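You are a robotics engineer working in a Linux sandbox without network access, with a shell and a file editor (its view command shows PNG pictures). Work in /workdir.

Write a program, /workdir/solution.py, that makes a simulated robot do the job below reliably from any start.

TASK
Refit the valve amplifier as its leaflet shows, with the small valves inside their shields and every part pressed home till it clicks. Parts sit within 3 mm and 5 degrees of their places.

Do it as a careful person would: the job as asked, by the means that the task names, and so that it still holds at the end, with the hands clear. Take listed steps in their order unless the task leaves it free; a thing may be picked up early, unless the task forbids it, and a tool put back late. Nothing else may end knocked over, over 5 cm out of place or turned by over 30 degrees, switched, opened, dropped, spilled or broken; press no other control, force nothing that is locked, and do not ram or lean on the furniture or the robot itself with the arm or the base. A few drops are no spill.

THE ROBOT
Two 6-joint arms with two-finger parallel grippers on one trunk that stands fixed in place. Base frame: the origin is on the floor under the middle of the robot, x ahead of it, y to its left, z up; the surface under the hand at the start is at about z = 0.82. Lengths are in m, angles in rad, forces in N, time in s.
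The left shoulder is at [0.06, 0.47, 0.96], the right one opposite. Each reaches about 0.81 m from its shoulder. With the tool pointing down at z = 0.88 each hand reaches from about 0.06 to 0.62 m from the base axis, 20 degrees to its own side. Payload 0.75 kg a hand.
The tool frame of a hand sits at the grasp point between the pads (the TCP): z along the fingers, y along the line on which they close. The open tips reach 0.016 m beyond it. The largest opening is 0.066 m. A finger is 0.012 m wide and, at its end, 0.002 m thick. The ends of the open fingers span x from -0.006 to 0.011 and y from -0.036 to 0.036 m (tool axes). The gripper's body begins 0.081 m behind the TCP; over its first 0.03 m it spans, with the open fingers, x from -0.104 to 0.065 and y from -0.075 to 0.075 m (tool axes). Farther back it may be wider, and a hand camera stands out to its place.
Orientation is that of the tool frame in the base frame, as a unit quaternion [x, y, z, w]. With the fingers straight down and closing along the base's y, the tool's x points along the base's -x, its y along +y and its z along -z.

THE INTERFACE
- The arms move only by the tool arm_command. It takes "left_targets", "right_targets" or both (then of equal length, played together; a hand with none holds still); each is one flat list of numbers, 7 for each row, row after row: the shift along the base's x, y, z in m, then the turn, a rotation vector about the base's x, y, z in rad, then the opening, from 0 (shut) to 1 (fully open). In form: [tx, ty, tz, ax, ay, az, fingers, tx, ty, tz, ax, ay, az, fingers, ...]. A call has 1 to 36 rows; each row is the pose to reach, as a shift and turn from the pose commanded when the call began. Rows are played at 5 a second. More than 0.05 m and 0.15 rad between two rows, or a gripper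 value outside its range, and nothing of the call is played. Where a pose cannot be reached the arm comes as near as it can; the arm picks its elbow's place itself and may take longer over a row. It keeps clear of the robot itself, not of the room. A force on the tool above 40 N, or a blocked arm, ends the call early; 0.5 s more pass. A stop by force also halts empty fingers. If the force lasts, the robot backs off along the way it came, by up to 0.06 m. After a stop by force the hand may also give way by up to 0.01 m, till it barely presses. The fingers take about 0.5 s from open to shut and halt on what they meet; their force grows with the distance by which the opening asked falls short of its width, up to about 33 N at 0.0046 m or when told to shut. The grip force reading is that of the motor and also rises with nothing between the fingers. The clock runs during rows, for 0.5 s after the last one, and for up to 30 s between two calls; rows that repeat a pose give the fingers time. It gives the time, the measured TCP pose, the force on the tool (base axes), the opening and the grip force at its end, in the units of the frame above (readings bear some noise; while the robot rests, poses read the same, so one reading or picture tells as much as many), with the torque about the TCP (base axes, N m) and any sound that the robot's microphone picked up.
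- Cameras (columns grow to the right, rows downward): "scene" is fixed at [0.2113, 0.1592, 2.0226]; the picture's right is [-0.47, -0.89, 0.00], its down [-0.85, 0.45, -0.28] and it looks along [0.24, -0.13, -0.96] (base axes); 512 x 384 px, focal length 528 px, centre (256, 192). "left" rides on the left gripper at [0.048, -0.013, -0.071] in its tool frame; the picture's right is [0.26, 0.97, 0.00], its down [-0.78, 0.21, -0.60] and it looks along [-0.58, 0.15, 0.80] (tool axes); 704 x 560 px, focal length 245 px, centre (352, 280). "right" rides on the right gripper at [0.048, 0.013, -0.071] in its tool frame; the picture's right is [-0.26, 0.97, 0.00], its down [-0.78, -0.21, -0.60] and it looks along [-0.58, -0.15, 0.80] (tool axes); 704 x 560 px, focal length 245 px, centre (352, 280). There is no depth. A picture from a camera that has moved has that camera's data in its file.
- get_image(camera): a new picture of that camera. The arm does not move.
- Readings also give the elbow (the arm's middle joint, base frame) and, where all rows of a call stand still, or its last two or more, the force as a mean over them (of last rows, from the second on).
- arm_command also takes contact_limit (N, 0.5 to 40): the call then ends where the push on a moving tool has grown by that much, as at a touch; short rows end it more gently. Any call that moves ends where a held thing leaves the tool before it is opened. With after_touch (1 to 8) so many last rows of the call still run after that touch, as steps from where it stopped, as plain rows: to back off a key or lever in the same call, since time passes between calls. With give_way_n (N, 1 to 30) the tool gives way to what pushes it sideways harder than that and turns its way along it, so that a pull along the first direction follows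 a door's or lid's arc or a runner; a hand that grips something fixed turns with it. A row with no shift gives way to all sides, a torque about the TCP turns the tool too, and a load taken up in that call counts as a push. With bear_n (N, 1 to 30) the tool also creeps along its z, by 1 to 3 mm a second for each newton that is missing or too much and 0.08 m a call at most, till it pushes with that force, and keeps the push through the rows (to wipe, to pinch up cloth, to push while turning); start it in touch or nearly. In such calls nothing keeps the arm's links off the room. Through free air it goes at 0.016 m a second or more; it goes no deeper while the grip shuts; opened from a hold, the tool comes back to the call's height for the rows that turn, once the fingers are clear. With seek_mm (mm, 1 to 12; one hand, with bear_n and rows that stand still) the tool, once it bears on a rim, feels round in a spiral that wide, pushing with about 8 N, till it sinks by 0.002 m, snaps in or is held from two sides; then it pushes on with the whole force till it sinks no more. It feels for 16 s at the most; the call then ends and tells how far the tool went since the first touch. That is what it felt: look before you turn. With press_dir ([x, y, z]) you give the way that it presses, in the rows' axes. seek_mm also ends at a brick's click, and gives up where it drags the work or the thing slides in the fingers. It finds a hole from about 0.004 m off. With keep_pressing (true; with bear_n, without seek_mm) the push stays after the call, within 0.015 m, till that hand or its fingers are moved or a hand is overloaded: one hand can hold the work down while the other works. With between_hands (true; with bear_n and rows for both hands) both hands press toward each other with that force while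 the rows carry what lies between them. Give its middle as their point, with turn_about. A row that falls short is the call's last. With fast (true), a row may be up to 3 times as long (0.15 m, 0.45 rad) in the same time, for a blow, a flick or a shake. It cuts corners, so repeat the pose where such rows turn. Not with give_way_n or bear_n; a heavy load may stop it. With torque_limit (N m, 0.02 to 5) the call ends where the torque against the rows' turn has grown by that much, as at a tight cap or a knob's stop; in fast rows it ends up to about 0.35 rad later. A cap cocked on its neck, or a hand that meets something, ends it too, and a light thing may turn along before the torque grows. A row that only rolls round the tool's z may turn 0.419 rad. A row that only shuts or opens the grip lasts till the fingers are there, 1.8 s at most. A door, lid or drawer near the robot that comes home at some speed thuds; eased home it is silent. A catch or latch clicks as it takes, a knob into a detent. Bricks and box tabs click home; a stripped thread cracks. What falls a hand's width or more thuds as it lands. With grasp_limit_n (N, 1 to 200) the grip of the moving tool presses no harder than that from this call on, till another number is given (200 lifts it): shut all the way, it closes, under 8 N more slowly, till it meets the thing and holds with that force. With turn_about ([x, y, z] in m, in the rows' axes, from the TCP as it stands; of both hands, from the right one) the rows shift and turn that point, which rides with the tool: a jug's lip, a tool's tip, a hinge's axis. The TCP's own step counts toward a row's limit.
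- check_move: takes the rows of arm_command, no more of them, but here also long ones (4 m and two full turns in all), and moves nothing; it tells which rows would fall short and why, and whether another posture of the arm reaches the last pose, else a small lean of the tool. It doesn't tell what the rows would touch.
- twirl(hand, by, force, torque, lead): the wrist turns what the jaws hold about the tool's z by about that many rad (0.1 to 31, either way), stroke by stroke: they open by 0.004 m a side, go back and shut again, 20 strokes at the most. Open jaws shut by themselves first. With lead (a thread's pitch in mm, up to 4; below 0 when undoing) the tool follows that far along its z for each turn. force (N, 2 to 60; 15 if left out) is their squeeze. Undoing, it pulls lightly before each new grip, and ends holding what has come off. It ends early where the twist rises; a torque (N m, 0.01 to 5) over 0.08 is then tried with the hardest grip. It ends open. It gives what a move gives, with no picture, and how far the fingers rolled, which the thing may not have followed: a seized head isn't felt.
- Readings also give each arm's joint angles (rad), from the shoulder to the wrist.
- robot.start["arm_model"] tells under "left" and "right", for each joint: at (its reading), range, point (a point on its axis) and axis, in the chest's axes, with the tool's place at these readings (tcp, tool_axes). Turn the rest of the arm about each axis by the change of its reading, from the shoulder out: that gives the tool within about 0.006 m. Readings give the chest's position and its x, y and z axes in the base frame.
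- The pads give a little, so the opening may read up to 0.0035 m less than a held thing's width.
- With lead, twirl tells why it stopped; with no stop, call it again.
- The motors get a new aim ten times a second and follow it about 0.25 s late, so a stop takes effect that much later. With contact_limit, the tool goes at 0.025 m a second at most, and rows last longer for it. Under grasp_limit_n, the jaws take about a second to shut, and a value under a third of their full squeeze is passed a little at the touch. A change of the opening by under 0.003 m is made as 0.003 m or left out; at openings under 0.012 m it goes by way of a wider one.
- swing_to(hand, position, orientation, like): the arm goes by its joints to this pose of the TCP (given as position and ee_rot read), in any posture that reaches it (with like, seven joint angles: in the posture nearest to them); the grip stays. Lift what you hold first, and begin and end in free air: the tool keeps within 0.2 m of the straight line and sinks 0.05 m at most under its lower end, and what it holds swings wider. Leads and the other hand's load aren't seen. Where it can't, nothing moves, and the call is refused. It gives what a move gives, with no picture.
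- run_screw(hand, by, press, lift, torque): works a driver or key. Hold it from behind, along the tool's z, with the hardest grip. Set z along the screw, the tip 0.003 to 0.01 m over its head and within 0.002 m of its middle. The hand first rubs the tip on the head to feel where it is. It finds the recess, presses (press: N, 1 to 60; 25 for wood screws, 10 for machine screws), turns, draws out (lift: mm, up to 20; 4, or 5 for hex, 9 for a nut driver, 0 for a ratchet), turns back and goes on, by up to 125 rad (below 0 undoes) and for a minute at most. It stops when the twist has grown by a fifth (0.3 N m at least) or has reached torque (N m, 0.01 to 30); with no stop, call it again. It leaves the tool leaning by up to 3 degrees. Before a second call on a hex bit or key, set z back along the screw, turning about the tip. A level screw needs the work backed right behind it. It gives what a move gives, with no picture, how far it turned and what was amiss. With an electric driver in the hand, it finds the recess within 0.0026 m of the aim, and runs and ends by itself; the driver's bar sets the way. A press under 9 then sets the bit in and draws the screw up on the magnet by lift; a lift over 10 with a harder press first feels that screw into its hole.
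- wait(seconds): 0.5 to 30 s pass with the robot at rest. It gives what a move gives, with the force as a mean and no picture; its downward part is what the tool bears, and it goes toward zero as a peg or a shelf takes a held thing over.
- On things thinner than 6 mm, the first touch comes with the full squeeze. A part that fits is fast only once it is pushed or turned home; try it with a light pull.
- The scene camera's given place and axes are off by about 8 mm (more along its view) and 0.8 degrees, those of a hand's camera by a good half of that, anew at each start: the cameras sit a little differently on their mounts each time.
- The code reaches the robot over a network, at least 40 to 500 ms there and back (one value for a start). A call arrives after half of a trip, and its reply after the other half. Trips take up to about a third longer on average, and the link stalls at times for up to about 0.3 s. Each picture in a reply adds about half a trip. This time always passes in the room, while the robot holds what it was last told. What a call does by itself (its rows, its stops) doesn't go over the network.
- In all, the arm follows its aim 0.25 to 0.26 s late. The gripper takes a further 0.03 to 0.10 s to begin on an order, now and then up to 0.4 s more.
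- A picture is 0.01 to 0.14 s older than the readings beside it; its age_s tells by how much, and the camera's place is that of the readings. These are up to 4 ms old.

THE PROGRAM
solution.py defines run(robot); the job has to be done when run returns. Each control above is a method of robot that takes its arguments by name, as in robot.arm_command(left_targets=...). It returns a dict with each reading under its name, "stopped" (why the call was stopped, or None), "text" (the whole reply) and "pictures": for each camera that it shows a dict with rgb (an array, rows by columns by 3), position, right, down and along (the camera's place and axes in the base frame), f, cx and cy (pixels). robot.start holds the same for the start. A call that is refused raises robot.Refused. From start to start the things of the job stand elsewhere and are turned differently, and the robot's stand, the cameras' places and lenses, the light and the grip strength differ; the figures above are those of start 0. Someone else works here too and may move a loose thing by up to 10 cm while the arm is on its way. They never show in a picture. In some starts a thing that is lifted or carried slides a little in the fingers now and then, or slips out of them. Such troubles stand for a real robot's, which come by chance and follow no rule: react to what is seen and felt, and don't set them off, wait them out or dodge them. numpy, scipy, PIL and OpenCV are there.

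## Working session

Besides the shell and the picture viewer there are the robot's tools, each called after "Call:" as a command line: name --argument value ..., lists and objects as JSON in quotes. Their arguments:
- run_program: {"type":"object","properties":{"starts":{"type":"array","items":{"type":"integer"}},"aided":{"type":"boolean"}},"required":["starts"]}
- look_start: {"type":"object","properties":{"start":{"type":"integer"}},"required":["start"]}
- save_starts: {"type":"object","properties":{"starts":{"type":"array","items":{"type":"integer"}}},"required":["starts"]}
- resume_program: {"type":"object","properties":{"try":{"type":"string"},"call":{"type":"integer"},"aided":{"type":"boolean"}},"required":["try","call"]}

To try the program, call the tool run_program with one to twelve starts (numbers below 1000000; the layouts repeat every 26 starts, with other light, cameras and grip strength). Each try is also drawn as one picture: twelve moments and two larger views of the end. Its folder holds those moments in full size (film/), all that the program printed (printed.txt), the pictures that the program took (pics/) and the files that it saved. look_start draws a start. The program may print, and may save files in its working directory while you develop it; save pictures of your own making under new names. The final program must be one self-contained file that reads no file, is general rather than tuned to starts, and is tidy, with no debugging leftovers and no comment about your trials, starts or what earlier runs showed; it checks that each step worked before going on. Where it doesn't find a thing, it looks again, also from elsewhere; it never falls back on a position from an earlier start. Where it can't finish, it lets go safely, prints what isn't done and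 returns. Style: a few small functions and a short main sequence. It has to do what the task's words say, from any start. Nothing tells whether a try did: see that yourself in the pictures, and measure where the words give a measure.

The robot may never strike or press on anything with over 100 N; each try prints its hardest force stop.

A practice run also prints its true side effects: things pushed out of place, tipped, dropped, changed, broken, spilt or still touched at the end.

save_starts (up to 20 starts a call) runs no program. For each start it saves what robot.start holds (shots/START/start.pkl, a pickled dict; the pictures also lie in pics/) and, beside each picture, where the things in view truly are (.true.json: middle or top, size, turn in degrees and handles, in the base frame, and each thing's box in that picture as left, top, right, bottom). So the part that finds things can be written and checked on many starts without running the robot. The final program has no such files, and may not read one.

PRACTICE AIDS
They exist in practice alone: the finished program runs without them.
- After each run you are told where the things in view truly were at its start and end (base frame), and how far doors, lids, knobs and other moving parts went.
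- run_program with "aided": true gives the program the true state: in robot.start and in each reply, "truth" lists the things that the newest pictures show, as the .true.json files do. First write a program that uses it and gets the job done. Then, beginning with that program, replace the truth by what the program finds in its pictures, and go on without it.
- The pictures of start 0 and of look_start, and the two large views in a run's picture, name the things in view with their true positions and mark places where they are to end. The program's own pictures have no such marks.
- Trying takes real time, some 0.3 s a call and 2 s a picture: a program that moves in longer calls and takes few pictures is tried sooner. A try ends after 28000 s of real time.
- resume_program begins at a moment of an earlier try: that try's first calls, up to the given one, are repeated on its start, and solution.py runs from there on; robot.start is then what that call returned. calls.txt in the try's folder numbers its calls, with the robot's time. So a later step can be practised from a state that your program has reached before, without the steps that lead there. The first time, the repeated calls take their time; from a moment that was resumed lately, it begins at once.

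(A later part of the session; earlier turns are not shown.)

```bash
cd /workdir && ls && wc -l src/*.py *.py && cat build.py && cat src/a_geom.py
```

```text
__pycache__
am.py
ba1.py
build.py
core.py
data.py
dev.py
exp.py
harness.py
kin.py
lst.py
mont.py
pics
runs
shots
solution.py
src
src_old
start0
t.py
v
vis.py
   111 src/a_geom.py
   173 src/b_arm.py
   179 src/c_calib.py
   245 src/d_world.py
    56 src/e_view.py
   160 src/f_sight.py
    55 src/g_find.py
    32 am.py
    43 ba1.py
     5 build.py
   979 core.py
    20 data.py
    53 dev.py
    54 exp.py
    69 harness.py
    44 kin.py
    12 lst.py
    10 mont.py
    36 solution.py
    18 t.py
    60 vis.py
  2414 total
import glob,sys
def source(upto='z'):
    return ''.join(open(f).read() for f in sorted(glob.glob('/workdir/src/*.py')) if f.split('/')[-1][0]<=upto)
if __name__=='__main__':
    open('/workdir/core.py','w').write(source())
import copy
import functools
import itertools

import cv2
import numpy as np
from scipy.ndimage import map_coordinates, maximum_filter, minimum_filter1d
from scipy.optimize import least_squares
from scipy.spatial.transform import Rotation

MM = 1e-3
UP = np.array([0.0, 0.0, 1.0])
TABLE, BOARD, DECK, RING_TOP = 0.82, 0.838, 0.86, 0.87


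# ---------------------------------------------------------------- geometry

def rot(vector):
    return Rotation.from_rotvec(vector).as_matrix()


def rotvec(matrix):
    return Rotation.from_matrix(matrix).as_rotvec()


def plane_turn(angle, i, j):
    m = np.zeros(np.shape(angle) + (3, 3))
    m[..., i, i] = m[..., j, j] = np.cos(angle)
    m[..., j, i], m[..., i, j], m[..., 3 - i - j, 3 - i - j] = np.sin(angle), -np.sin(angle), 1
    return m


def rot_y(angle):
    return plane_turn(angle, 2, 0)


def rot_z(angle):
    return plane_turn(angle, 0, 1)


def norm(v):
    return np.linalg.norm(v, axis=-1)


def dot(a, b):
    return np.einsum("...i,...i", a, b)


def unit(v):
    return v / np.maximum(norm(v), 1e-12)[..., None]


def heading(v):
    return np.arctan2(v[..., 1], v[..., 0])


def level(head):
    return rot_z(head)[..., 0]


def frame_along(axis):
    """Axes with z along this one and y level."""
    return rot_z(heading(axis)) @ rot_y(np.arccos(np.clip(axis[..., 2], -1, 1)))


def combinations(*values):
    """Every combination of the values, as one flat array for each."""
    return [v.ravel() for v in np.meshgrid(*values, indexing="ij")]


def tool_axes(head, lean):
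    """The tool with its jaws level, leaning from straight down toward a heading."""
    return rot_z(head) @ rot_y(np.pi - lean)


class Camera:
    """A pinhole camera with its picture."""

    def __init__(self, place, axes, focal, rgb):
        self.place, self.axes, self.focal, self.rgb = np.asarray(place, float), axes, focal, rgb
        self.middle = (np.array(rgb.shape[1::-1]) - 1) / 2

    @classmethod
    def of(cls, picture):
        axes = np.array([picture["right"], picture["down"], picture["along"]]).T
        return cls(picture["position"], rot(rotvec(axes)), picture["f"], picture["rgb"])

    def pixel(self, points):
        v = (points - self.place) @ self.axes
        return v[..., :2] / np.maximum(v[..., 2:], 1e-3) * self.focal + self.middle

    def ray(self, pixels):
        v = (np.asarray(pixels, float) - self.middle) / self.focal
        return np.concatenate([v, np.ones(v.shape[:-1] + (1,))], -1) @ self.axes.T

    def on_plane(self, pixels, z):
        d = self.ray(pixels)
        return self.place + d * ((z - self.place[2]) / d[..., 2:])

    def moved(self, turn, shift):
        return Camera(self.place + shift, rot(turn) @ self.axes, self.focal, self.rgb)

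    def sample(self, image, points):
        """The image's values where a two-dimensional array of points is seen."""
        uv = self.pixel(points).astype(np.float32)
        return cv2.remap(image, uv[..., 0], uv[..., 1], cv2.INTER_LINEAR)


def level_grid(corner, shape, z, step=MM):
    i, j = np.indices(shape)
    return np.stack([corner[0] + i * step, corner[1] + j * step, np.full(shape, z)], -1)
```

```bash
cd /workdir && cat src/b_arm.py src/c_calib.py
```

```text
# ---------------------------------------------------------------- the arms

JOINT_RANGE = np.array([[-3.0, 3.0], [-1.75, 1.2], [0.45, 3.0], [-2.9, 2.9], [0.2, 2.1], [-2.95, 2.95]])
LINKS = np.array([[0, 0, 0], [0.0595, 0, 0.3], [0, 0, 0.2], [0, 0, 0.1], [0, 0, 0.105], [0, 0, 0.095]])
LINK_MASS = np.array([0, 0.8, 0.32, 0.4, 0.25, 0.75])
FRICTION = np.array([0.0045, 0.011, 0.008, 0.003, 0.002, 0.005])  # rad by which a joint trails its motor
SAG = np.array([0, 0.0026, 0.002, 0.015, 0.006, 0])  # rad for each N m of the arm's weight
SOFTNESS = np.array([0.005, 0.0047, 0.0033, 0.015, 0.01, 0.02])  # rad for each N m of a push
MAX_OPENING = 0.066


class Arm:
    """One arm. Joint angles are true ones: the readings plus the calibrated offsets."""

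    def __init__(self, robot, name):
        self.robot, self.name, self.reply = robot, name, robot.start
        self.side = 1 if name == "right" else -1
        self.shoulder = np.array([0.06, -0.47 * self.side, 0.96])
        self.offsets, self.mount = np.zeros(6), np.zeros(6)
        self.opening, self.heard = MAX_OPENING, ""
        self.slack = np.zeros(6)
        self.aim = self.joints + self.sag(self.joints)
        self.rest = self.inverse(self.shoulder + [0.24, -0.04 * self.side, 0.14], tool_axes(0, 0.1))

    def chain(self, q):
        """The tool's place and axes, and a point on and the direction of each joint's axis."""
        zero = np.zeros(q.shape[:-1])
        place, axes, points, directions = self.shoulder + zero[..., None], rot_z(zero), [], []
        for i in range(6):
            pitch = i in (1, 2, 4)
            points.append(place)
            directions.append(axes[..., 1] if pitch else axes[..., 2] * self.side)
            axes = axes @ (rot_y(q[..., i]) if pitch else rot_z(q[..., i] * self.side))
            place = place + axes @ LINKS[i]
        return place, axes, np.stack(points, -2), np.stack(directions, -2)

    def forward(self, q):
        return self.chain(q)[:2]

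    def inverse(self, place, axes):
        """The joint angles of tool poses, with the elbow up and the wrist bent; NaN where out of reach."""
        wrist = place - 0.2 * axes[..., 2] - self.shoulder
        upper, crank = np.hypot(0.0595, 0.3), np.arctan2(0.0595, 0.3)
        bend = np.arccos(np.clip((dot(wrist, wrist) - upper ** 2 - 0.09) / (0.6 * upper), -1, 1))
        raised = (np.arctan2(norm(wrist[..., :2]), wrist[..., 2])
                  - np.arctan2(0.3 * np.sin(bend), upper + 0.3 * np.cos(bend)))
        m = rot_y(-raised - bend) @ rot_z(-heading(wrist)) @ axes
        q = np.stack([heading(wrist) * self.side, raised - crank, bend + crank, heading(m[..., 2]) * self.side,
                      np.arccos(np.clip(m[..., 2, 2], -1, 1)),
                      np.arctan2(m[..., 2, 1], -m[..., 2, 0]) * self.side], -1)
        free = np.all((q > JOINT_RANGE[:, 0]) & (q < JOINT_RANGE[:, 1]), -1)
        free &= q[..., 4] < 1.85 + 0.25 * np.cos(q[..., 5])
        return np.where(free[..., None], q, np.nan)

    def sag(self, q):
        """How far the motors have to aim beyond q to carry the arm's weight."""
        _, _, points, directions = self.chain(q)
        middles = (points + points[..., [1, 2, 3, 4, 5, 5], :]) / 2
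        levers = np.stack([LINK_MASS[j:] @ (middles[..., j:, :] - points[..., j:j + 1, :]) for j in range(6)], -2)
        return SAG * dot(np.cross(levers, 9.81 * UP), directions)

    def strain(self, q, point, force):
        """How far the motors have to aim beyond q to push with a force at a point, without tilting the tool."""
        _, _, points, directions = self.chain(q)
        return SOFTNESS * (np.cross(directions, point - points) @ force)

    @property
    def joints(self):
        return np.delete(self.reply[self.name + "_joint angles"], 2) + self.offsets

    @property
    def width(self):
        return self.reply[self.name + "_grip_width"]

    @property
    def pose(self):
        q = self.joints
        place, axes = self.forward(q)
        return place + self.reply[self.name + "_position"] - self.forward(q - self.offsets)[0], axes

    def true_camera(self, camera, readings, offsets, mount):
        """Where a camera truly is, given where the motors' readings put it."""
        (read_place, place), (read_axes, axes) = self.forward(np.array([readings, readings + offsets]))
        local = read_axes.T @ (camera.place - read_place) + mount[3:]
        return Camera(place + axes @ local, axes @ rot(mount[:3]) @ read_axes.T @ camera.axes,
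                      camera.focal, camera.rgb)

    @property
    def eye(self):
        """The hand's camera in the tool's frame."""
        start = self.robot.start
        camera = Camera.of(start["pictures"][self.name])
        axes = Rotation.from_quat(start[self.name + "_ee_rot"]).as_matrix()
        return Camera(axes.T @ (camera.place - start[self.name + "_position"]) + self.mount[3:],
                      rot(self.mount[:3]) @ axes.T @ camera.axes, camera.focal, camera.rgb)

    def play(self, aims, **options):
        """Sends the motors through these aims, a row each. Tells whether all were played."""
        self.heard = ""
        for first in range(0, len(aims), 36):
            part, before, last_aim = np.array(aims[first:first + 36]), self.joints, self.aim
            place0, axes0 = self.forward(self.aim - self.offsets)
            places, axes = self.forward(part - self.offsets)
            rows = np.c_[places - place0, rotvec(axes @ axes0.T), np.full(len(part), self.opening / MAX_OPENING)]
            self.reply = self.robot.arm_command(**{self.name + "_targets": rows.ravel().tolist()}, **options)
            self.heard += "".join(line for line in self.reply["text"].splitlines() if line.startswith("heard"))
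            self.aim, moved = part[-1], self.joints - before
            self.slack = np.where(abs(moved) > 0.0025, np.sign(moved),
                                  np.clip(self.slack + (self.aim - last_aim) / FRICTION, -1, 1))
            if self.reply["stopped"]:
                self.aim = self.joints + self.sag(self.joints)
                return False
        return True

    def lengths(self, way):
        """The length of each piece of a way, by whichever is most: shift, turn or the joints' change."""
        places, axes = self.forward(way)
        turns = norm(rotvec(axes[1:] @ axes[:-1].transpose(0, 2, 1)))
        return np.max([norm(np.diff(places, axis=0)), turns / 3, abs(np.diff(way, axis=0)).max(1) / 4], 0) + 1e-9

    def between(self, start, end):
        """Close steps along the joints' straight way."""
        return np.linspace(start, end, int(self.lengths(np.linspace(start, end, 6)).sum() / 0.008) + 2)

    def paced(self, aims, step):
        """Rows along a way, each about a step long."""
        clock = np.r_[0, np.cumsum(self.lengths(aims) / step)]
        times = np.linspace(0, clock[-1], int(clock[-1]) + 2)[1:]
        return [np.array([np.interp(t, clock, angles) for angles in aims.T]) for t in times]

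    def move(self, way, step=0.035):
        """Goes along a way of joint angles, making up for sag and friction."""
        way, slack = np.vstack([self.joints, way]), [self.slack]
        for change in np.diff(way, axis=0):
            slack.append(np.clip(slack[-1] + change / 0.0015, -1, 1))
        aims = np.vstack([self.aim, (way + self.sag(way) + FRICTION * slack)[1:]])
        rows = self.paced(aims, np.minimum(step, 0.04))
        done = self.play(rows + rows[-1:])
        self.slack = slack[-1]
        return done

    def settle(self, q, tolerance, point=np.zeros(3)):
        """Nudges the joints till a point of the tool is where it would be at q."""
        place, axes = self.forward(q)
        for _ in range(5):
            now_place, now_axes = self.pose
            miss = norm(place - now_place + (axes - now_axes) @ point)
            if miss < tolerance and norm(rotvec(axes @ now_axes.T)) < 0.015:
                break
            error = q - self.joints
            error[abs(error) < [0.0009, 0.0009, 0.0012, 0.003, 0.003, 0.005]] = 0
            change = error + 0.8 * FRICTION * (np.sign(error) - self.slack) * (error != 0)
            self.play([self.aim + np.clip(change, -0.02, 0.02)] * 2)

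    def sync(self):
        """Tells the motors their aim outright, as it is unknown at first and after a stop."""
        q = self.joints + self.sag(self.joints) - self.offsets
        place, axes = self.forward(q)
        self.reply = self.robot.swing_to(hand=self.name, position=place.tolist(), like=np.insert(q, 2, 0).tolist(),
                                         orientation=Rotation.from_matrix(axes).as_quat().tolist())
        self.aim, self.slack = q + self.offsets, np.zeros(6)

    def grip(self, opening, **options):
        self.opening = float(np.clip(opening, 0, MAX_OPENING))
        self.play([self.aim] * 2, **options)

    def picture(self):
        return Camera.of(self.robot.get_image(camera=self.name)["pictures"][self.name])

    def look(self):
        return self.true_camera(self.picture(), self.joints - self.offsets, self.offsets, self.mount)


# ---------------------------------------------------------------- the chassis, which also calibrates the arms

# The ceramic sockets in the chassis's frame: x, y, outer and inner radius.
RINGS = MM * np.array([[45.3, 25.3, 15.5, 10.3], [45.3, -41.0, 15.5, 10.3], [-9.2, -21.0, 15.5, 10.3],
                       [-9.2, -90.8, 15.5, 10.3], [-9.2, 108.0, 10.6, 7.0], [-9.2, 48.5, 10.6, 7.0],
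                       [-58.8, 108.0, 10.6, 7.0]])


def on_chassis(chassis, points):
    """Points of the chassis's frame in the base frame; chassis is its x, y and turn."""
    return np.asarray(points) @ rot_z(chassis[2]).T + [chassis[0], chassis[1], 0]


def ring_tops(chassis):
    return on_chassis(chassis, np.c_[RINGS[:, :2], np.full(len(RINGS), RING_TOP)])


def ring_candidates(camera, middle, span):
    """Bright rings in a square of the sockets' plane: place (as x + iy), whether large, and likeness."""
    corner, size = np.asarray(middle[:2]) - span / 2, int(span / MM)
    red = camera.sample(camera.rgb[..., 0].astype(np.float32), level_grid(corner, (size, size), RING_TOP))
    red += 8 * (np.indices(red.shape).sum(0) % 2).astype(np.float32)
    found = []
    for large, (outer, inner) in enumerate(RINGS[[-1, 0], 2:] / MM):
        n = int(outer + 3)
        r = np.hypot(*np.mgrid[-n:n + 1, -n:n + 1])
        pattern = np.where(r < inner, 0, np.where(r < outer, 1, 0.4)).astype(np.float32)
        match = cv2.matchTemplate(red, cv2.GaussianBlur(pattern, (0, 0), 1.2), cv2.TM_CCOEFF_NORMED)
        for i, j in np.argwhere((match == maximum_filter(match, 11)) & (match > 0.45)):
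            found.append((complex(*(corner + (np.array([i, j]) + n) * MM)), large, match[i, j]))
    return sorted(found, key=lambda f: -f[2])[:30]


def match_rings(camera, middle, span=0.44):
    """Which sockets are seen, and roughly at which pixels; None if their pattern is not there."""
    found = ring_candidates(camera, middle, span)
    if len(found) < 5:
        return None
    places, large, likeness = map(np.array, zip(*found))
    model, same = RINGS[:, 0] + 1j * RINGS[:, 1], large == (RINGS[:, 2:3] > 0.012)
    best, match = 0, None
    for a, b in itertools.combinations(range(len(RINGS)), 2):
        for i, j in itertools.product(np.flatnonzero(same[a]), np.flatnonzero(same[b])):
            scale = (places[i] - places[j]) / (model[a] - model[b])
            if abs(scale - 1) > 0.35:
                continue
            gaps = abs((places[i] + scale * (model - model[a]))[:, None] - places) + ~same
            nearest, gaps = gaps.argmin(1), gaps.min(1)
            score = likeness[nearest] @ np.clip(1 - (gaps / 0.012) ** 2, 0, 1)
            if score > best:
                best, match = score, (gaps < 0.012, places[nearest])
    if match is None or match[0].sum() < 5:
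        return None
    seen, places = match
    return seen, camera.pixel(np.c_[places.real, places.imag, np.full(len(places), RING_TOP)])


def find_edges(image, pixels, normals, reach):
    """Along each normal: how far off the steepest fall of the image lies, and how steep it is."""
    steps = np.arange(-reach - 1, reach + 1.01, 0.25)
    at = pixels[:, None] + normals[:, None] * steps[:, None]
    values = map_coordinates(image, [at[..., 1], at[..., 0]], order=1, cval=np.nan)
    fall = np.nan_to_num(values[:, :-8] - values[:, 8:])
    peak, height = fall.argmax(1), fall.max(1)
    weight = np.clip(fall - 0.7 * height[:, None], 0, None) * (abs(np.arange(fall.shape[1]) - peak[:, None]) < 8)
    inside = (peak > 0) & (peak < fall.shape[1] - 1)
    return weight @ steps[4:-4] / (weight.sum(1) + 1e-9), height * inside


def ring_pixel(camera, red, top, radii):
    """The exact pixel of a socket's middle from its two rims, or None."""
    angles = np.linspace(0, 2 * np.pi, 24, endpoint=False)
    out = np.c_[np.cos(angles), np.sin(angles), 0 * angles]
    rim, away = top + np.vstack([out * radii[0], out * radii[1]]), np.vstack([out, -out])
    pixels = camera.pixel(rim)
    normals = unit(camera.pixel(rim + 1e-4 * np.cross(away, UP)) - pixels)[:, ::-1] * [1, -1]
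    normals *= np.sign(np.sum((camera.pixel(rim + 1e-4 * away) - pixels) * normals, 1))[:, None]
    design = np.c_[normals, np.repeat(np.eye(2), len(out), 0)]
    fit = np.zeros(4)
    for reach in (3, 2):
        offset, height = find_edges(red, pixels + fit[:2], normals, reach)
        offset += normals @ fit[:2]
        weight = 1.0 * (height > 12)
        for _ in range(4):
            fit = np.linalg.solve(design.T * weight @ design + 1e-3 * np.eye(4), design.T * weight @ offset)
            weight = (height > 12) / (1 + ((design @ fit - offset) / 0.5) ** 2)
    return camera.pixel(top) + fit[:2] if weight.mean() > 0.62 else None


def sight_rings(camera, chassis, which):
    """Pairs of a socket's number and its pixel, for a camera whose pose is about right."""
    red = cv2.GaussianBlur(camera.rgb[..., 0].astype(np.float32), (0, 0), 0.7)
    pixels = [(k, ring_pixel(camera, red, ring_tops(chassis)[k], RINGS[k, 2:])) for k in which]
    return [(k, pixel) for k, pixel in pixels if pixel is not None]


def search_rings(camera, chassis):
    """The same for a camera whose pose is some degrees and centimetres off."""
    match = match_rings(camera, chassis)
    if match is None:
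        return []
    seen, pixels = match

    def misfit(d):
        gaps = camera.moved(d[:3], d[3:]).pixel(ring_tops(chassis)[seen]) - pixels[seen]
        return np.r_[gaps.ravel(), 15 * d[:3], 50 * d[3:]]

    d = least_squares(misfit, np.zeros(6), loss="soft_l1").x
    return sight_rings(camera.moved(d[:3], d[3:]), chassis, np.flatnonzero(seen))


def fit_calibration(arms, chassis, sightings):
    """Sets the arms' joint offsets and camera mounts from the sightings, and gives the chassis's pose."""
    spread = np.tile([0.03] * 6 + [0.005] * 3 + [0.005] * 3, len(arms))

    def misfit(x):
        tops, gaps = ring_tops(x[:3]), [x[3:] / spread * 0.5, x[2:3] * 10]
        for arm, camera, readings, rings in sightings:
            own = x[3:].reshape(-1, 12)[arms.index(arm)]
            which, pixels = map(np.array, zip(*rings))
            gap = arm.true_camera(camera, readings, own[:6], own[6:]).pixel(tops[which]) - pixels
            gaps.append((gap - 0.7 * gap.mean(0)).ravel() * 2)
        return np.concatenate(gaps)

    x = np.concatenate([chassis] + [np.r_[arm.offsets, arm.mount] for arm in arms])
    x = least_squares(misfit, least_squares(misfit, x, x_scale=0.01).x, loss="soft_l1", x_scale=0.01).x
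    for arm, own in zip(arms, x[3:].reshape(-1, 12)):
        arm.aim = arm.aim + own[:6] - arm.offsets
        arm.offsets, arm.mount = own[:6], own[6:]
    return x[:3], misfit(x)


def gaze(arm, place, target, rise=0.2, roll=0.0):
    """Joint angles that hold the tool at a place with the target in the clear part of its picture."""
    d = np.asarray(target) - place
    lean = np.arctan2(norm(d[..., :2]), -d[..., 2]) - rise
    return arm.inverse(np.asarray(place, float), tool_axes(heading(d), lean) @ rot_z(roll))


def calibration_view(arm, chassis, reach, aside, height, rise, roll):
    middle = on_chassis(chassis, [0, 0, RING_TOP])
    way = heading(middle - arm.shoulder) + aside * arm.side
    place = np.r_[arm.shoulder[:2] + reach * np.array([np.cos(way), np.sin(way)]), height]
    return gaze(arm, place, middle, rise, roll * arm.side)


# Reach, angle aside and height of the tool, and its rise and roll: postures that tell the offsets apart.
CALIBRATION_VIEWS = [(0.53, -0.23, 1.05, 0.5, -0.42), (0.56, -0.23, 1.09, -0.08, -0.44),
                     (0.57, 0.0, 1.04, -0.06, -0.45), (0.55, -0.26, 1.08, 0.06, 0.58),
                     (0.59, -0.04, 1.02, -0.09, 0.49), (0.49, 0.08, 1.08, -0.08, 0.55),
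                     (0.55, 0.29, 1.08, 0.15, 0.48), (0.53, 0.2, 1.04, 0.3, -0.2)]


def calibrate(arms, chassis):
    sightings = []
    for arm in arms:
        arm.sync()
        arm.move(arm.between(arm.joints, arm.rest))
    for arm in arms:
        for view in CALIBRATION_VIEWS:
            q = calibration_view(arm, chassis, *view)
            if np.isfinite(q[0]):
                arm.move(arm.between(arm.joints, q))
                camera = arm.picture()
                rings = search_rings(camera, chassis)
                if len(rings) >= 4:
                    sightings.append((arm, camera, arm.joints - arm.offsets, rings))
        arm.move(arm.between(arm.joints, arm.rest))
    return fit_calibration(arms, chassis, sightings)[0], sightings


def find_chassis(camera):
    match = match_rings(camera, (0.55, 0.0), 0.7)
    if match is None:
        return None
    seen, pixels = match
    return np.r_[np.median((camera.on_plane(pixels, RING_TOP)[:, :2] - RINGS[:, :2])[seen], 0), 0]
```

```bash
cd /workdir && cat src/d_world.py src/e_view.py
```

```text
# ---------------------------------------------------------------- the things on the bench

class Kind:
    """A kind of part. Its outline is turned about its axis: height, radius and the material from there on (mm)."""

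    def __init__(self, name, outline, holds, depth, seat, travel, rack=0, anode=None):
        self.name = name
        self.pieces = [(MM * np.array(a[:2]), MM * np.array(b[:2]), a[2]) for a, b in zip(outline, outline[1:])]
        self.length, self.radius = MM * np.max([point[:2] for point in outline], 0)
        if anode:
            self.pieces.append((MM * np.array(anode[0]), MM * np.array(anode[1]), "anode"))
        self.holds, self.depth = MM * np.array(holds), MM * depth  # heights to grip at, and how near the fingertips
        self.seat, self.travel = DECK + MM * seat, MM * travel  # where its foot ends, and from how far above it enters
        self.rack = MM * rack  # how deep it stands in its board

    @functools.cache
    def skin(self, spacing):
        """Points all over its surface."""
        rings = np.vstack([np.linspace(a, b, int(norm(b - a) / spacing) + 2) for a, b, _ in self.pieces])
        return np.vstack([r * level(np.linspace(0, 2 * np.pi, int(6.3 * r / spacing) + 1)) + h * UP for h, r in rings])


RED = Kind("red-based valve",
           [(0, 0, "chrome"), (0, 9, "chrome"), (9, 9, "red"), (9, 16, "red"), (29, 16, "glass"), (29.1, 14.5, "glass"),
            (58, 19, "glass"), (82, 14, "chrome"), (93, 11, "chrome"), (99, 0)],
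           anode=[(35, 7), (78, 7)], holds=[58], depth=7, seat=4, travel=9, rack=9)
CAPACITOR = Kind("blue capacitor",
                 [(0, 0, "chrome"), (0, 9, "chrome"), (9, 9, "blue"), (9, 15.5, "blue"), (65, 15.5, "blue"),
                  (65, 12, "steel"), (65, 0)], holds=[40, 54], depth=8, seat=4, travel=9, rack=9)
BLACK = Kind("black-based valve",
             [(0, 0, "chrome"), (0, 9, "chrome"), (9, 9, "black"), (9, 15.8, "black"), (30, 15.8, "glass"),
              (30.1, 14.5, "glass"), (73, 14.5, "chrome"), (82, 10, "chrome"), (86, 0)],
             anode=[(36, 7.5), (68, 7.5)], holds=[48, 64], depth=8, seat=4, travel=9, rack=9)
SMALL = Kind("small valve",
             [(0, 0, "chrome"), (0, 6, "chrome"), (7, 6, "glass"), (7, 10.5, "glass"), (42, 10.5, "chrome"),
              (48, 8, "chrome"), (54, 0)], anode=[(14, 5), (37, 5)], holds=[27, 36], depth=11, seat=6, travel=6, rack=7)
SHIELD = Kind("valve shield",
              [(0, 0, "hollow"), (0, 14, "steel"), (61, 14, "steel"), (65, 11, "steel"), (65, 4.5, "black"), (65, 0)],
              holds=[33, 46], depth=8, seat=2, travel=58)
JEWEL = Kind("red pilot jewel",
             [(0, 0, "chrome"), (0, 3, "chrome"), (7, 3, "chrome"), (7, 9.5, "chrome"), (20.5, 9.5, "red"),
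              (26, 8.8, "red"), (31, 0)], holds=[15], depth=12, seat=6, travel=6, rack=7)
CREAM = Kind("cream knob",
             [(0, 0, "black"), (0, 3.3, "cream"), (0, 15.5, "cream"), (15, 14.5, "cream"), (18, 12.5, "cream"),
              (18, 9, "brass"), (18, 0)], holds=[9], depth=12, seat=5, travel=11)
BROWN = Kind("brown knob",
             [(0, 0, "black"), (0, 3.3, "brown"), (0, 12, "brown"), (15, 11, "brown"), (18, 9.5, "brown"),
              (18, 7, "brass"), (18, 0)], holds=[9], depth=12, seat=5, travel=11)

SPINDLES = MM * np.array([[-58.8, 48.5], [-58.8, -21.0], [-58.8, -90.8]])
# The leaflet's steps, in its order: what goes where on the chassis.
LEAFLET = [(RED, RINGS[0, :2]), (CAPACITOR, RINGS[1, :2]), (BLACK, RINGS[2, :2]), (BLACK, RINGS[3, :2]),
           (SMALL, RINGS[4, :2]), (SMALL, RINGS[5, :2]), (SHIELD, RINGS[4, :2]), (SHIELD, RINGS[5, :2]),
           (JEWEL, RINGS[6, :2]), (CREAM, SPINDLES[0]), (BROWN, SPINDLES[1]), (BROWN, SPINDLES[2])]

# Blocks as x from and to, y from and to, and height over the bench (mm, in the chassis's frame).
CHASSIS_BLOCKS = [(-80, 80, -140, 140, 40), (38, 80, 66, 134, 88), (38, 80, -136, -86, 88)]
FURNITURE = [(-87, 230, 445, 685, 47), (66, 350, 183, 387, 31), (140, 350, 183, 387, 310),  # scale and scanner
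             (100, 320, -485, -295, 70), (200, 320, -615, -235, 200)]  # sealer
FURNITURE += [(x, 340, -222, 172, 1.4 * (x - 120)) for x in (131, 141, 152, 165, 180, 200, 225, 255, 290)]  # the leaning leaflet
BOARD_BLOCK = (-55, 55, -102.5, 102.5, 18)


class Part:
    def __init__(self, kind, foot, axis):
        self.kind, self.foot, self.axis, self.seated = kind, np.asarray(foot, float), np.asarray(axis, float), False

    @property
    def middle(self):
        return self.foot + self.axis * self.kind.length / 2

    def skin(self, spacing):
        return self.foot + self.kind.skin(spacing) @ frame_along(self.axis).T


class Relief:
    """The height of everything on the bench, for telling how clear of it points are."""

    CORNER, SHAPE, MARGINS = np.array([0.12, -0.85]), (800, 1700), MM * np.array([0, 2, 4, 7, 12, 20])

    def __init__(self, blocks, skins):
        top = np.full(self.SHAPE, TABLE, np.float32)
        for pose, (x0, x1, y0, y1, height) in sorted(blocks, key=lambda block: block[1][4]):
            corners = on_chassis(pose, MM * np.array([[x0, y0, 0], [x1, y0, 0], [x1, y1, 0], [x0, y1, 0]]))
            cv2.fillConvexPoly(top, np.array(self.cell(corners)[::-1], np.int32).T.copy(), TABLE + MM * height)
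        for points in skins:
            np.maximum.at(top, self.cell(points), points[:, 2].astype(np.float32))
        self.tops = [top]
        for growth in np.rint(np.diff(self.MARGINS) / MM).astype(int):
            disc = np.hypot(*np.mgrid[-growth:growth + 1, -growth:growth + 1]) < growth + 0.4
            self.tops.append(cv2.dilate(self.tops[-1], disc.astype(np.uint8)))

    def cell(self, points):
        return tuple(np.clip(np.rint((points[..., k] - self.CORNER[k]) / MM).astype(int), 0, self.SHAPE[k] - 1)
                     for k in range(2))

    def height(self, points):
        return self.tops[0][self.cell(points)]

    def clearance(self, points):
        """About the distance to the nearest thing, up to the largest margin; below zero inside a thing."""
        room = np.full(points.shape[:-1], self.MARGINS[-1])
        near = points[..., 2] - self.tops[-1][self.cell(points)] < room
        cells, z = self.cell(points[near]), points[near][:, 2]
        room[near] = np.max([np.minimum(margin, z - top[cells]) for margin, top in zip(self.MARGINS, self.tops)], 0)
        return room

    def in_sight(self, eyes, points):
        """Whether the straight way between them is free."""
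        shares = np.array([0.03, 0.06, 0.1, 0.15, 0.2, 0.26, 0.33, 0.42, 0.55])[:, None]
        line = points[..., None, :] + shares * (eyes - points)[..., None, :]
        return np.all(line[..., 2] > self.height(line) - MM, -1)


class Bench:
    """What is known of the room: the poses of the furniture, the chassis and the boards, and the parts."""

    def __init__(self, chassis):
        self.room, self.chassis, self.boards, self.parts = chassis, chassis, {}, []

    def fixtures(self):
        """The furniture and the chassis, each block with its pose."""
        return [(self.room, block) for block in FURNITURE] + [(self.chassis, block) for block in CHASSIS_BLOCKS]

    def relief(self, without=(), extra=()):
        blocks = self.fixtures() + [(self.room, block) for block in extra]
        blocks += [(self.chassis, (x - r, x + r, y - r, y + r, 53)) for x, y, r in RINGS[:, :3] / MM * [1, 1, 0.9]]
        blocks += [(self.chassis, (x - 4, x + 4, y - 4, y + 4, 56)) for x, y in SPINDLES / MM]
        blocks += [(pose, BOARD_BLOCK) for pose in self.boards.values()]
        return Relief(blocks, [part.skin(0.7 * MM) for part in self.parts if part not in without])


# ---------------------------------------------------------------- the hand's shape, and ways that keep it clear

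# Cuts through a finger: z, x from and to, and thickness (mm, in the tool's frame).
FINGER_CUTS = np.array([(-75, -23, 26, 32), (-50, -28, 33, 32), (-24, -18, 22, 20), (0, -8, 13, 8), (16, -4, 9, 2.5)])
# The rail and its plate, the camera (as on the right hand), the motor's housing, the body and the wrist.
HAND_BOXES = [((-25, -76, -101), (25, 76, -75)), ((-33, -76, -102), (33, 76, -97)), ((38, 1, -125), (66, 24, -71)),
              ((-112, -23, -143), (-40, 23, -97)), ((-40, -28, -210), (30, 28, -100))]


def box_skin(low, high):
    grid = np.array(combinations(*[np.linspace(a, b, int((b - a) / 11) + 2) for a, b in zip(low, high)])).T
    return grid[np.any((grid == low) | (grid == high), 1)]


def finger_skin():
    points = []
    for z in (16, 12, 6, 0, -8, -16, -24, -32, -41, -50, -62, -75):
        x0, x1, thickness = [np.interp(z, FINGER_CUTS[:, 0], column) for column in FINGER_CUTS.T[1:]]
        points.append(box_skin((x0, 0, z - 1), (x1, thickness, z))[1::2])
    return MM * np.vstack(points)


FINGER = finger_skin()
BODY = MM * np.vstack([box_skin(*box) for box in HAND_BOXES])


def fingers(opening):
    return [(FINGER + [0, opening / 2, 0]) * [1, side, 1] for side in (1, -1)]


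def hand_skin(arm, opening):
    return np.vstack(fingers(opening) + [BODY * [1, arm.side, 1]])


def placed(points, places, axes):
    """Points of the tool's frame at each of several poses."""
    return places[..., None, :] + points @ np.swapaxes(axes, -1, -2)


def room_along(arm, relief, skin, way):
    return np.concatenate([relief.clearance(placed(skin, *arm.forward(way[first:first + 200]))).min(1)
                           for first in range(0, len(way), 200)])


def straight(arm, q, shift):
    """The way that shifts the tool from q without turning it."""
    place, axes = arm.forward(q)
    return arm.inverse(np.linspace(place, place + shift, int(norm(shift) / 0.006) + 2), axes)


def smooth(way):
    return bool(np.all(abs(np.diff(way, axis=0)) < 0.25))


def exits(arm, q):
    """Straight ways up and back from a pose."""
    place, axes = arm.forward(q)
    backs = [-np.sign(axes[2, 0] + 1e-9) * np.cross(UP, axes[:, 1]), unit((arm.shoulder - place) * [1, 1, 0])]
    shifts = [up * UP + back * way for way in backs for up, back in
              ((0.01, 0.05), (0.03, 0.03), (0.03, 0.1), (0.06, 0.06), (0.1, 0.04), (0.1, 0.1), (0.15, 0.15))]
    shifts += [up * UP for up in (0.03, 0.06, 0.1, 0.14)] + [-0.06 * axes[:, 2], -0.12 * axes[:, 2]]
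    return [q[None]] + [way for way in (straight(arm, q, shift) for shift in shifts) if smooth(way)]


def find_way(arm, relief, skin, start, goal):
    """A way between two poses that gains room toward its middle, with the room along it; None if there is none."""
    def rated(way, end_room, run):
        room = room_along(arm, relief, skin, way)
        return room, np.min(room - np.minimum(0.018, end_room - MM + 0.1 * run))

    ends = []
    for q in (start, goal):
        end_room = room_along(arm, relief, skin, q[None])[0]
        runs = [(way, np.r_[0, np.cumsum(arm.lengths(way))] if len(way) > 1 else np.zeros(1)) for way in exits(arm, q)]
        ends.append([(way, run[-1], end_room, *rated(way, end_room, run)) for way, run in runs])
    best, best_cost = None, np.inf
    options = [(out[1] + into[1] + 0.4 * norm((out[0][-1] - into[0][-1])[:3]) + 0.3 * len(via)
                - 200 * min(out[4], into[4], 0), out, into, via)
               for out in ends[0] for into in ends[1] for via in ([], [arm.rest])]
    for cost, out, into, via in sorted(options, key=lambda option: option[0])[:150]:
        if cost >= best_cost:
            break
        stops = [out[0][-1], *via, into[0][-1]]
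        middle = np.vstack([arm.between(a, b) for a, b in zip(stops, stops[1:])])
        run = np.r_[0, np.cumsum(arm.lengths(middle))]
        room, spare = rated(middle, 0, np.minimum(10 * out[2] + out[1] + run, 10 * into[2] + into[1] + run[-1] - run))
        room = np.r_[out[3], room, into[3][::-1]]
        cost -= 200 * min(spare, 0)
        if cost < best_cost and room.min() > min(2 * MM, out[2] - MM, into[2] - MM):
            best, best_cost = (np.vstack([out[0], middle, into[0][::-1]]), room), cost
    return best


class Trouble(Exception):
    """A step did not go as planned."""


def follow(arm, way, step):
    if not arm.move(way, step):
        arm.sync()
        raise Trouble("the arm was stopped: " + str(arm.reply["stopped"]))


def travel(arm, relief, goal, load=np.zeros((0, 3))):
    """Takes the hand to a pose, the slower the less room there is; load is the skin of what it holds."""
    skin = np.vstack([hand_skin(arm, max(arm.width, arm.opening)), load])
    found = find_way(arm, relief, skin, arm.joints, goal)
    if found is None:
        raise Trouble("no free way for the " + arm.name + " hand")
    way, room = found
    follow(arm, way, np.interp(minimum_filter1d(room, 7), [0.004, 0.02], [0.008, 0.035]))


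# ---------------------------------------------------------------- choosing and taking views

def hand_mask(eye, opening):
    """Zero where the fingers hide the room, and at the picture's edge."""
    mask = np.zeros(eye.rgb.shape[:2], np.uint8)
    mask[4:-4, 4:-4] = 1
    for points in fingers(opening):
        outline = cv2.convexHull(np.clip(eye.pixel(points), -9999, 9999).astype(np.int32))
        cv2.fillConvexPoly(mask, outline, 0)
        cv2.polylines(mask, [outline], True, 0, 14)
    return mask


def choose_views(arm, relief, points, count, distances, taken=()):
    """Reachable poses whose pictures, together with those taken, show the points from near by and from many sides."""
    rng, size = np.random.default_rng(len(taken)), 3000
    eye = arm.eye
    aims = points[rng.integers(len(points), size=size)]
    turns = tool_axes(heading(aims - arm.shoulder) + rng.uniform(-1.3, 1.3, size), rng.uniform(-0.2, 0.85, size))
    turns = turns @ rot_z(rng.uniform(-0.6, 0.6, size))
    gazes = unit(rng.uniform([-0.35, -0.5, 1], [0.05, 0.5, 1], (size, 3))) * rng.uniform(*distances, (size, 1))
    places = aims - dot(turns, (eye.place + gazes)[:, None])
    q = arm.inverse(places, turns)
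    q = q[np.isfinite(q[:, 0])][:400]
    q = q[room_along(arm, relief, hand_skin(arm, MAX_OPENING), q) > 0.018] if len(q) else q
    if not len(q):
        return []
    places, turns = arm.forward(q)
    eyes = placed(eye.place[None], places, turns)
    pixels = eye.pixel((points - places[:, None]) @ turns)
    columns, rows = np.moveaxis(np.clip(pixels, 0, 2 * eye.middle).astype(int), -1, 0)
    clear = cv2.erode(hand_mask(eye, arm.opening), np.ones((25, 25), np.uint8))
    seen = (clear[rows, columns] > 0) & relief.in_sight(eyes, points)

    def knowledge(rays, seen):
        spread = np.eye(3) - unit(rays)[..., None] * unit(rays)[..., None, :]
        return spread * (seen * np.minimum(0.16 / norm(rays), 1) ** 2 * unit(rays)[..., 2].clip(0))[..., None, None]

    gains, chosen = knowledge(eyes - points, seen), []
    known = 0.03 * np.eye(3) + sum(knowledge(view.place - points, view.shows(points)) for view in taken)
    for _ in range(count):
        chosen.append(np.argmax(np.log(np.linalg.det(known + gains)).sum(1)))
        known, gains[chosen[-1]] = known + gains[chosen[-1]], 0
    return list(q[chosen])


def tour(arm, relief, poses):
    """Pictures from these poses, taking the nearest next."""
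    views = []
    while poses:
        goal = poses.pop(int(np.argmin([arm.lengths(np.array([arm.joints, q]))[0] for q in poses])))
        travel(arm, relief, goal)
        views.append(look(arm))
    return views
```

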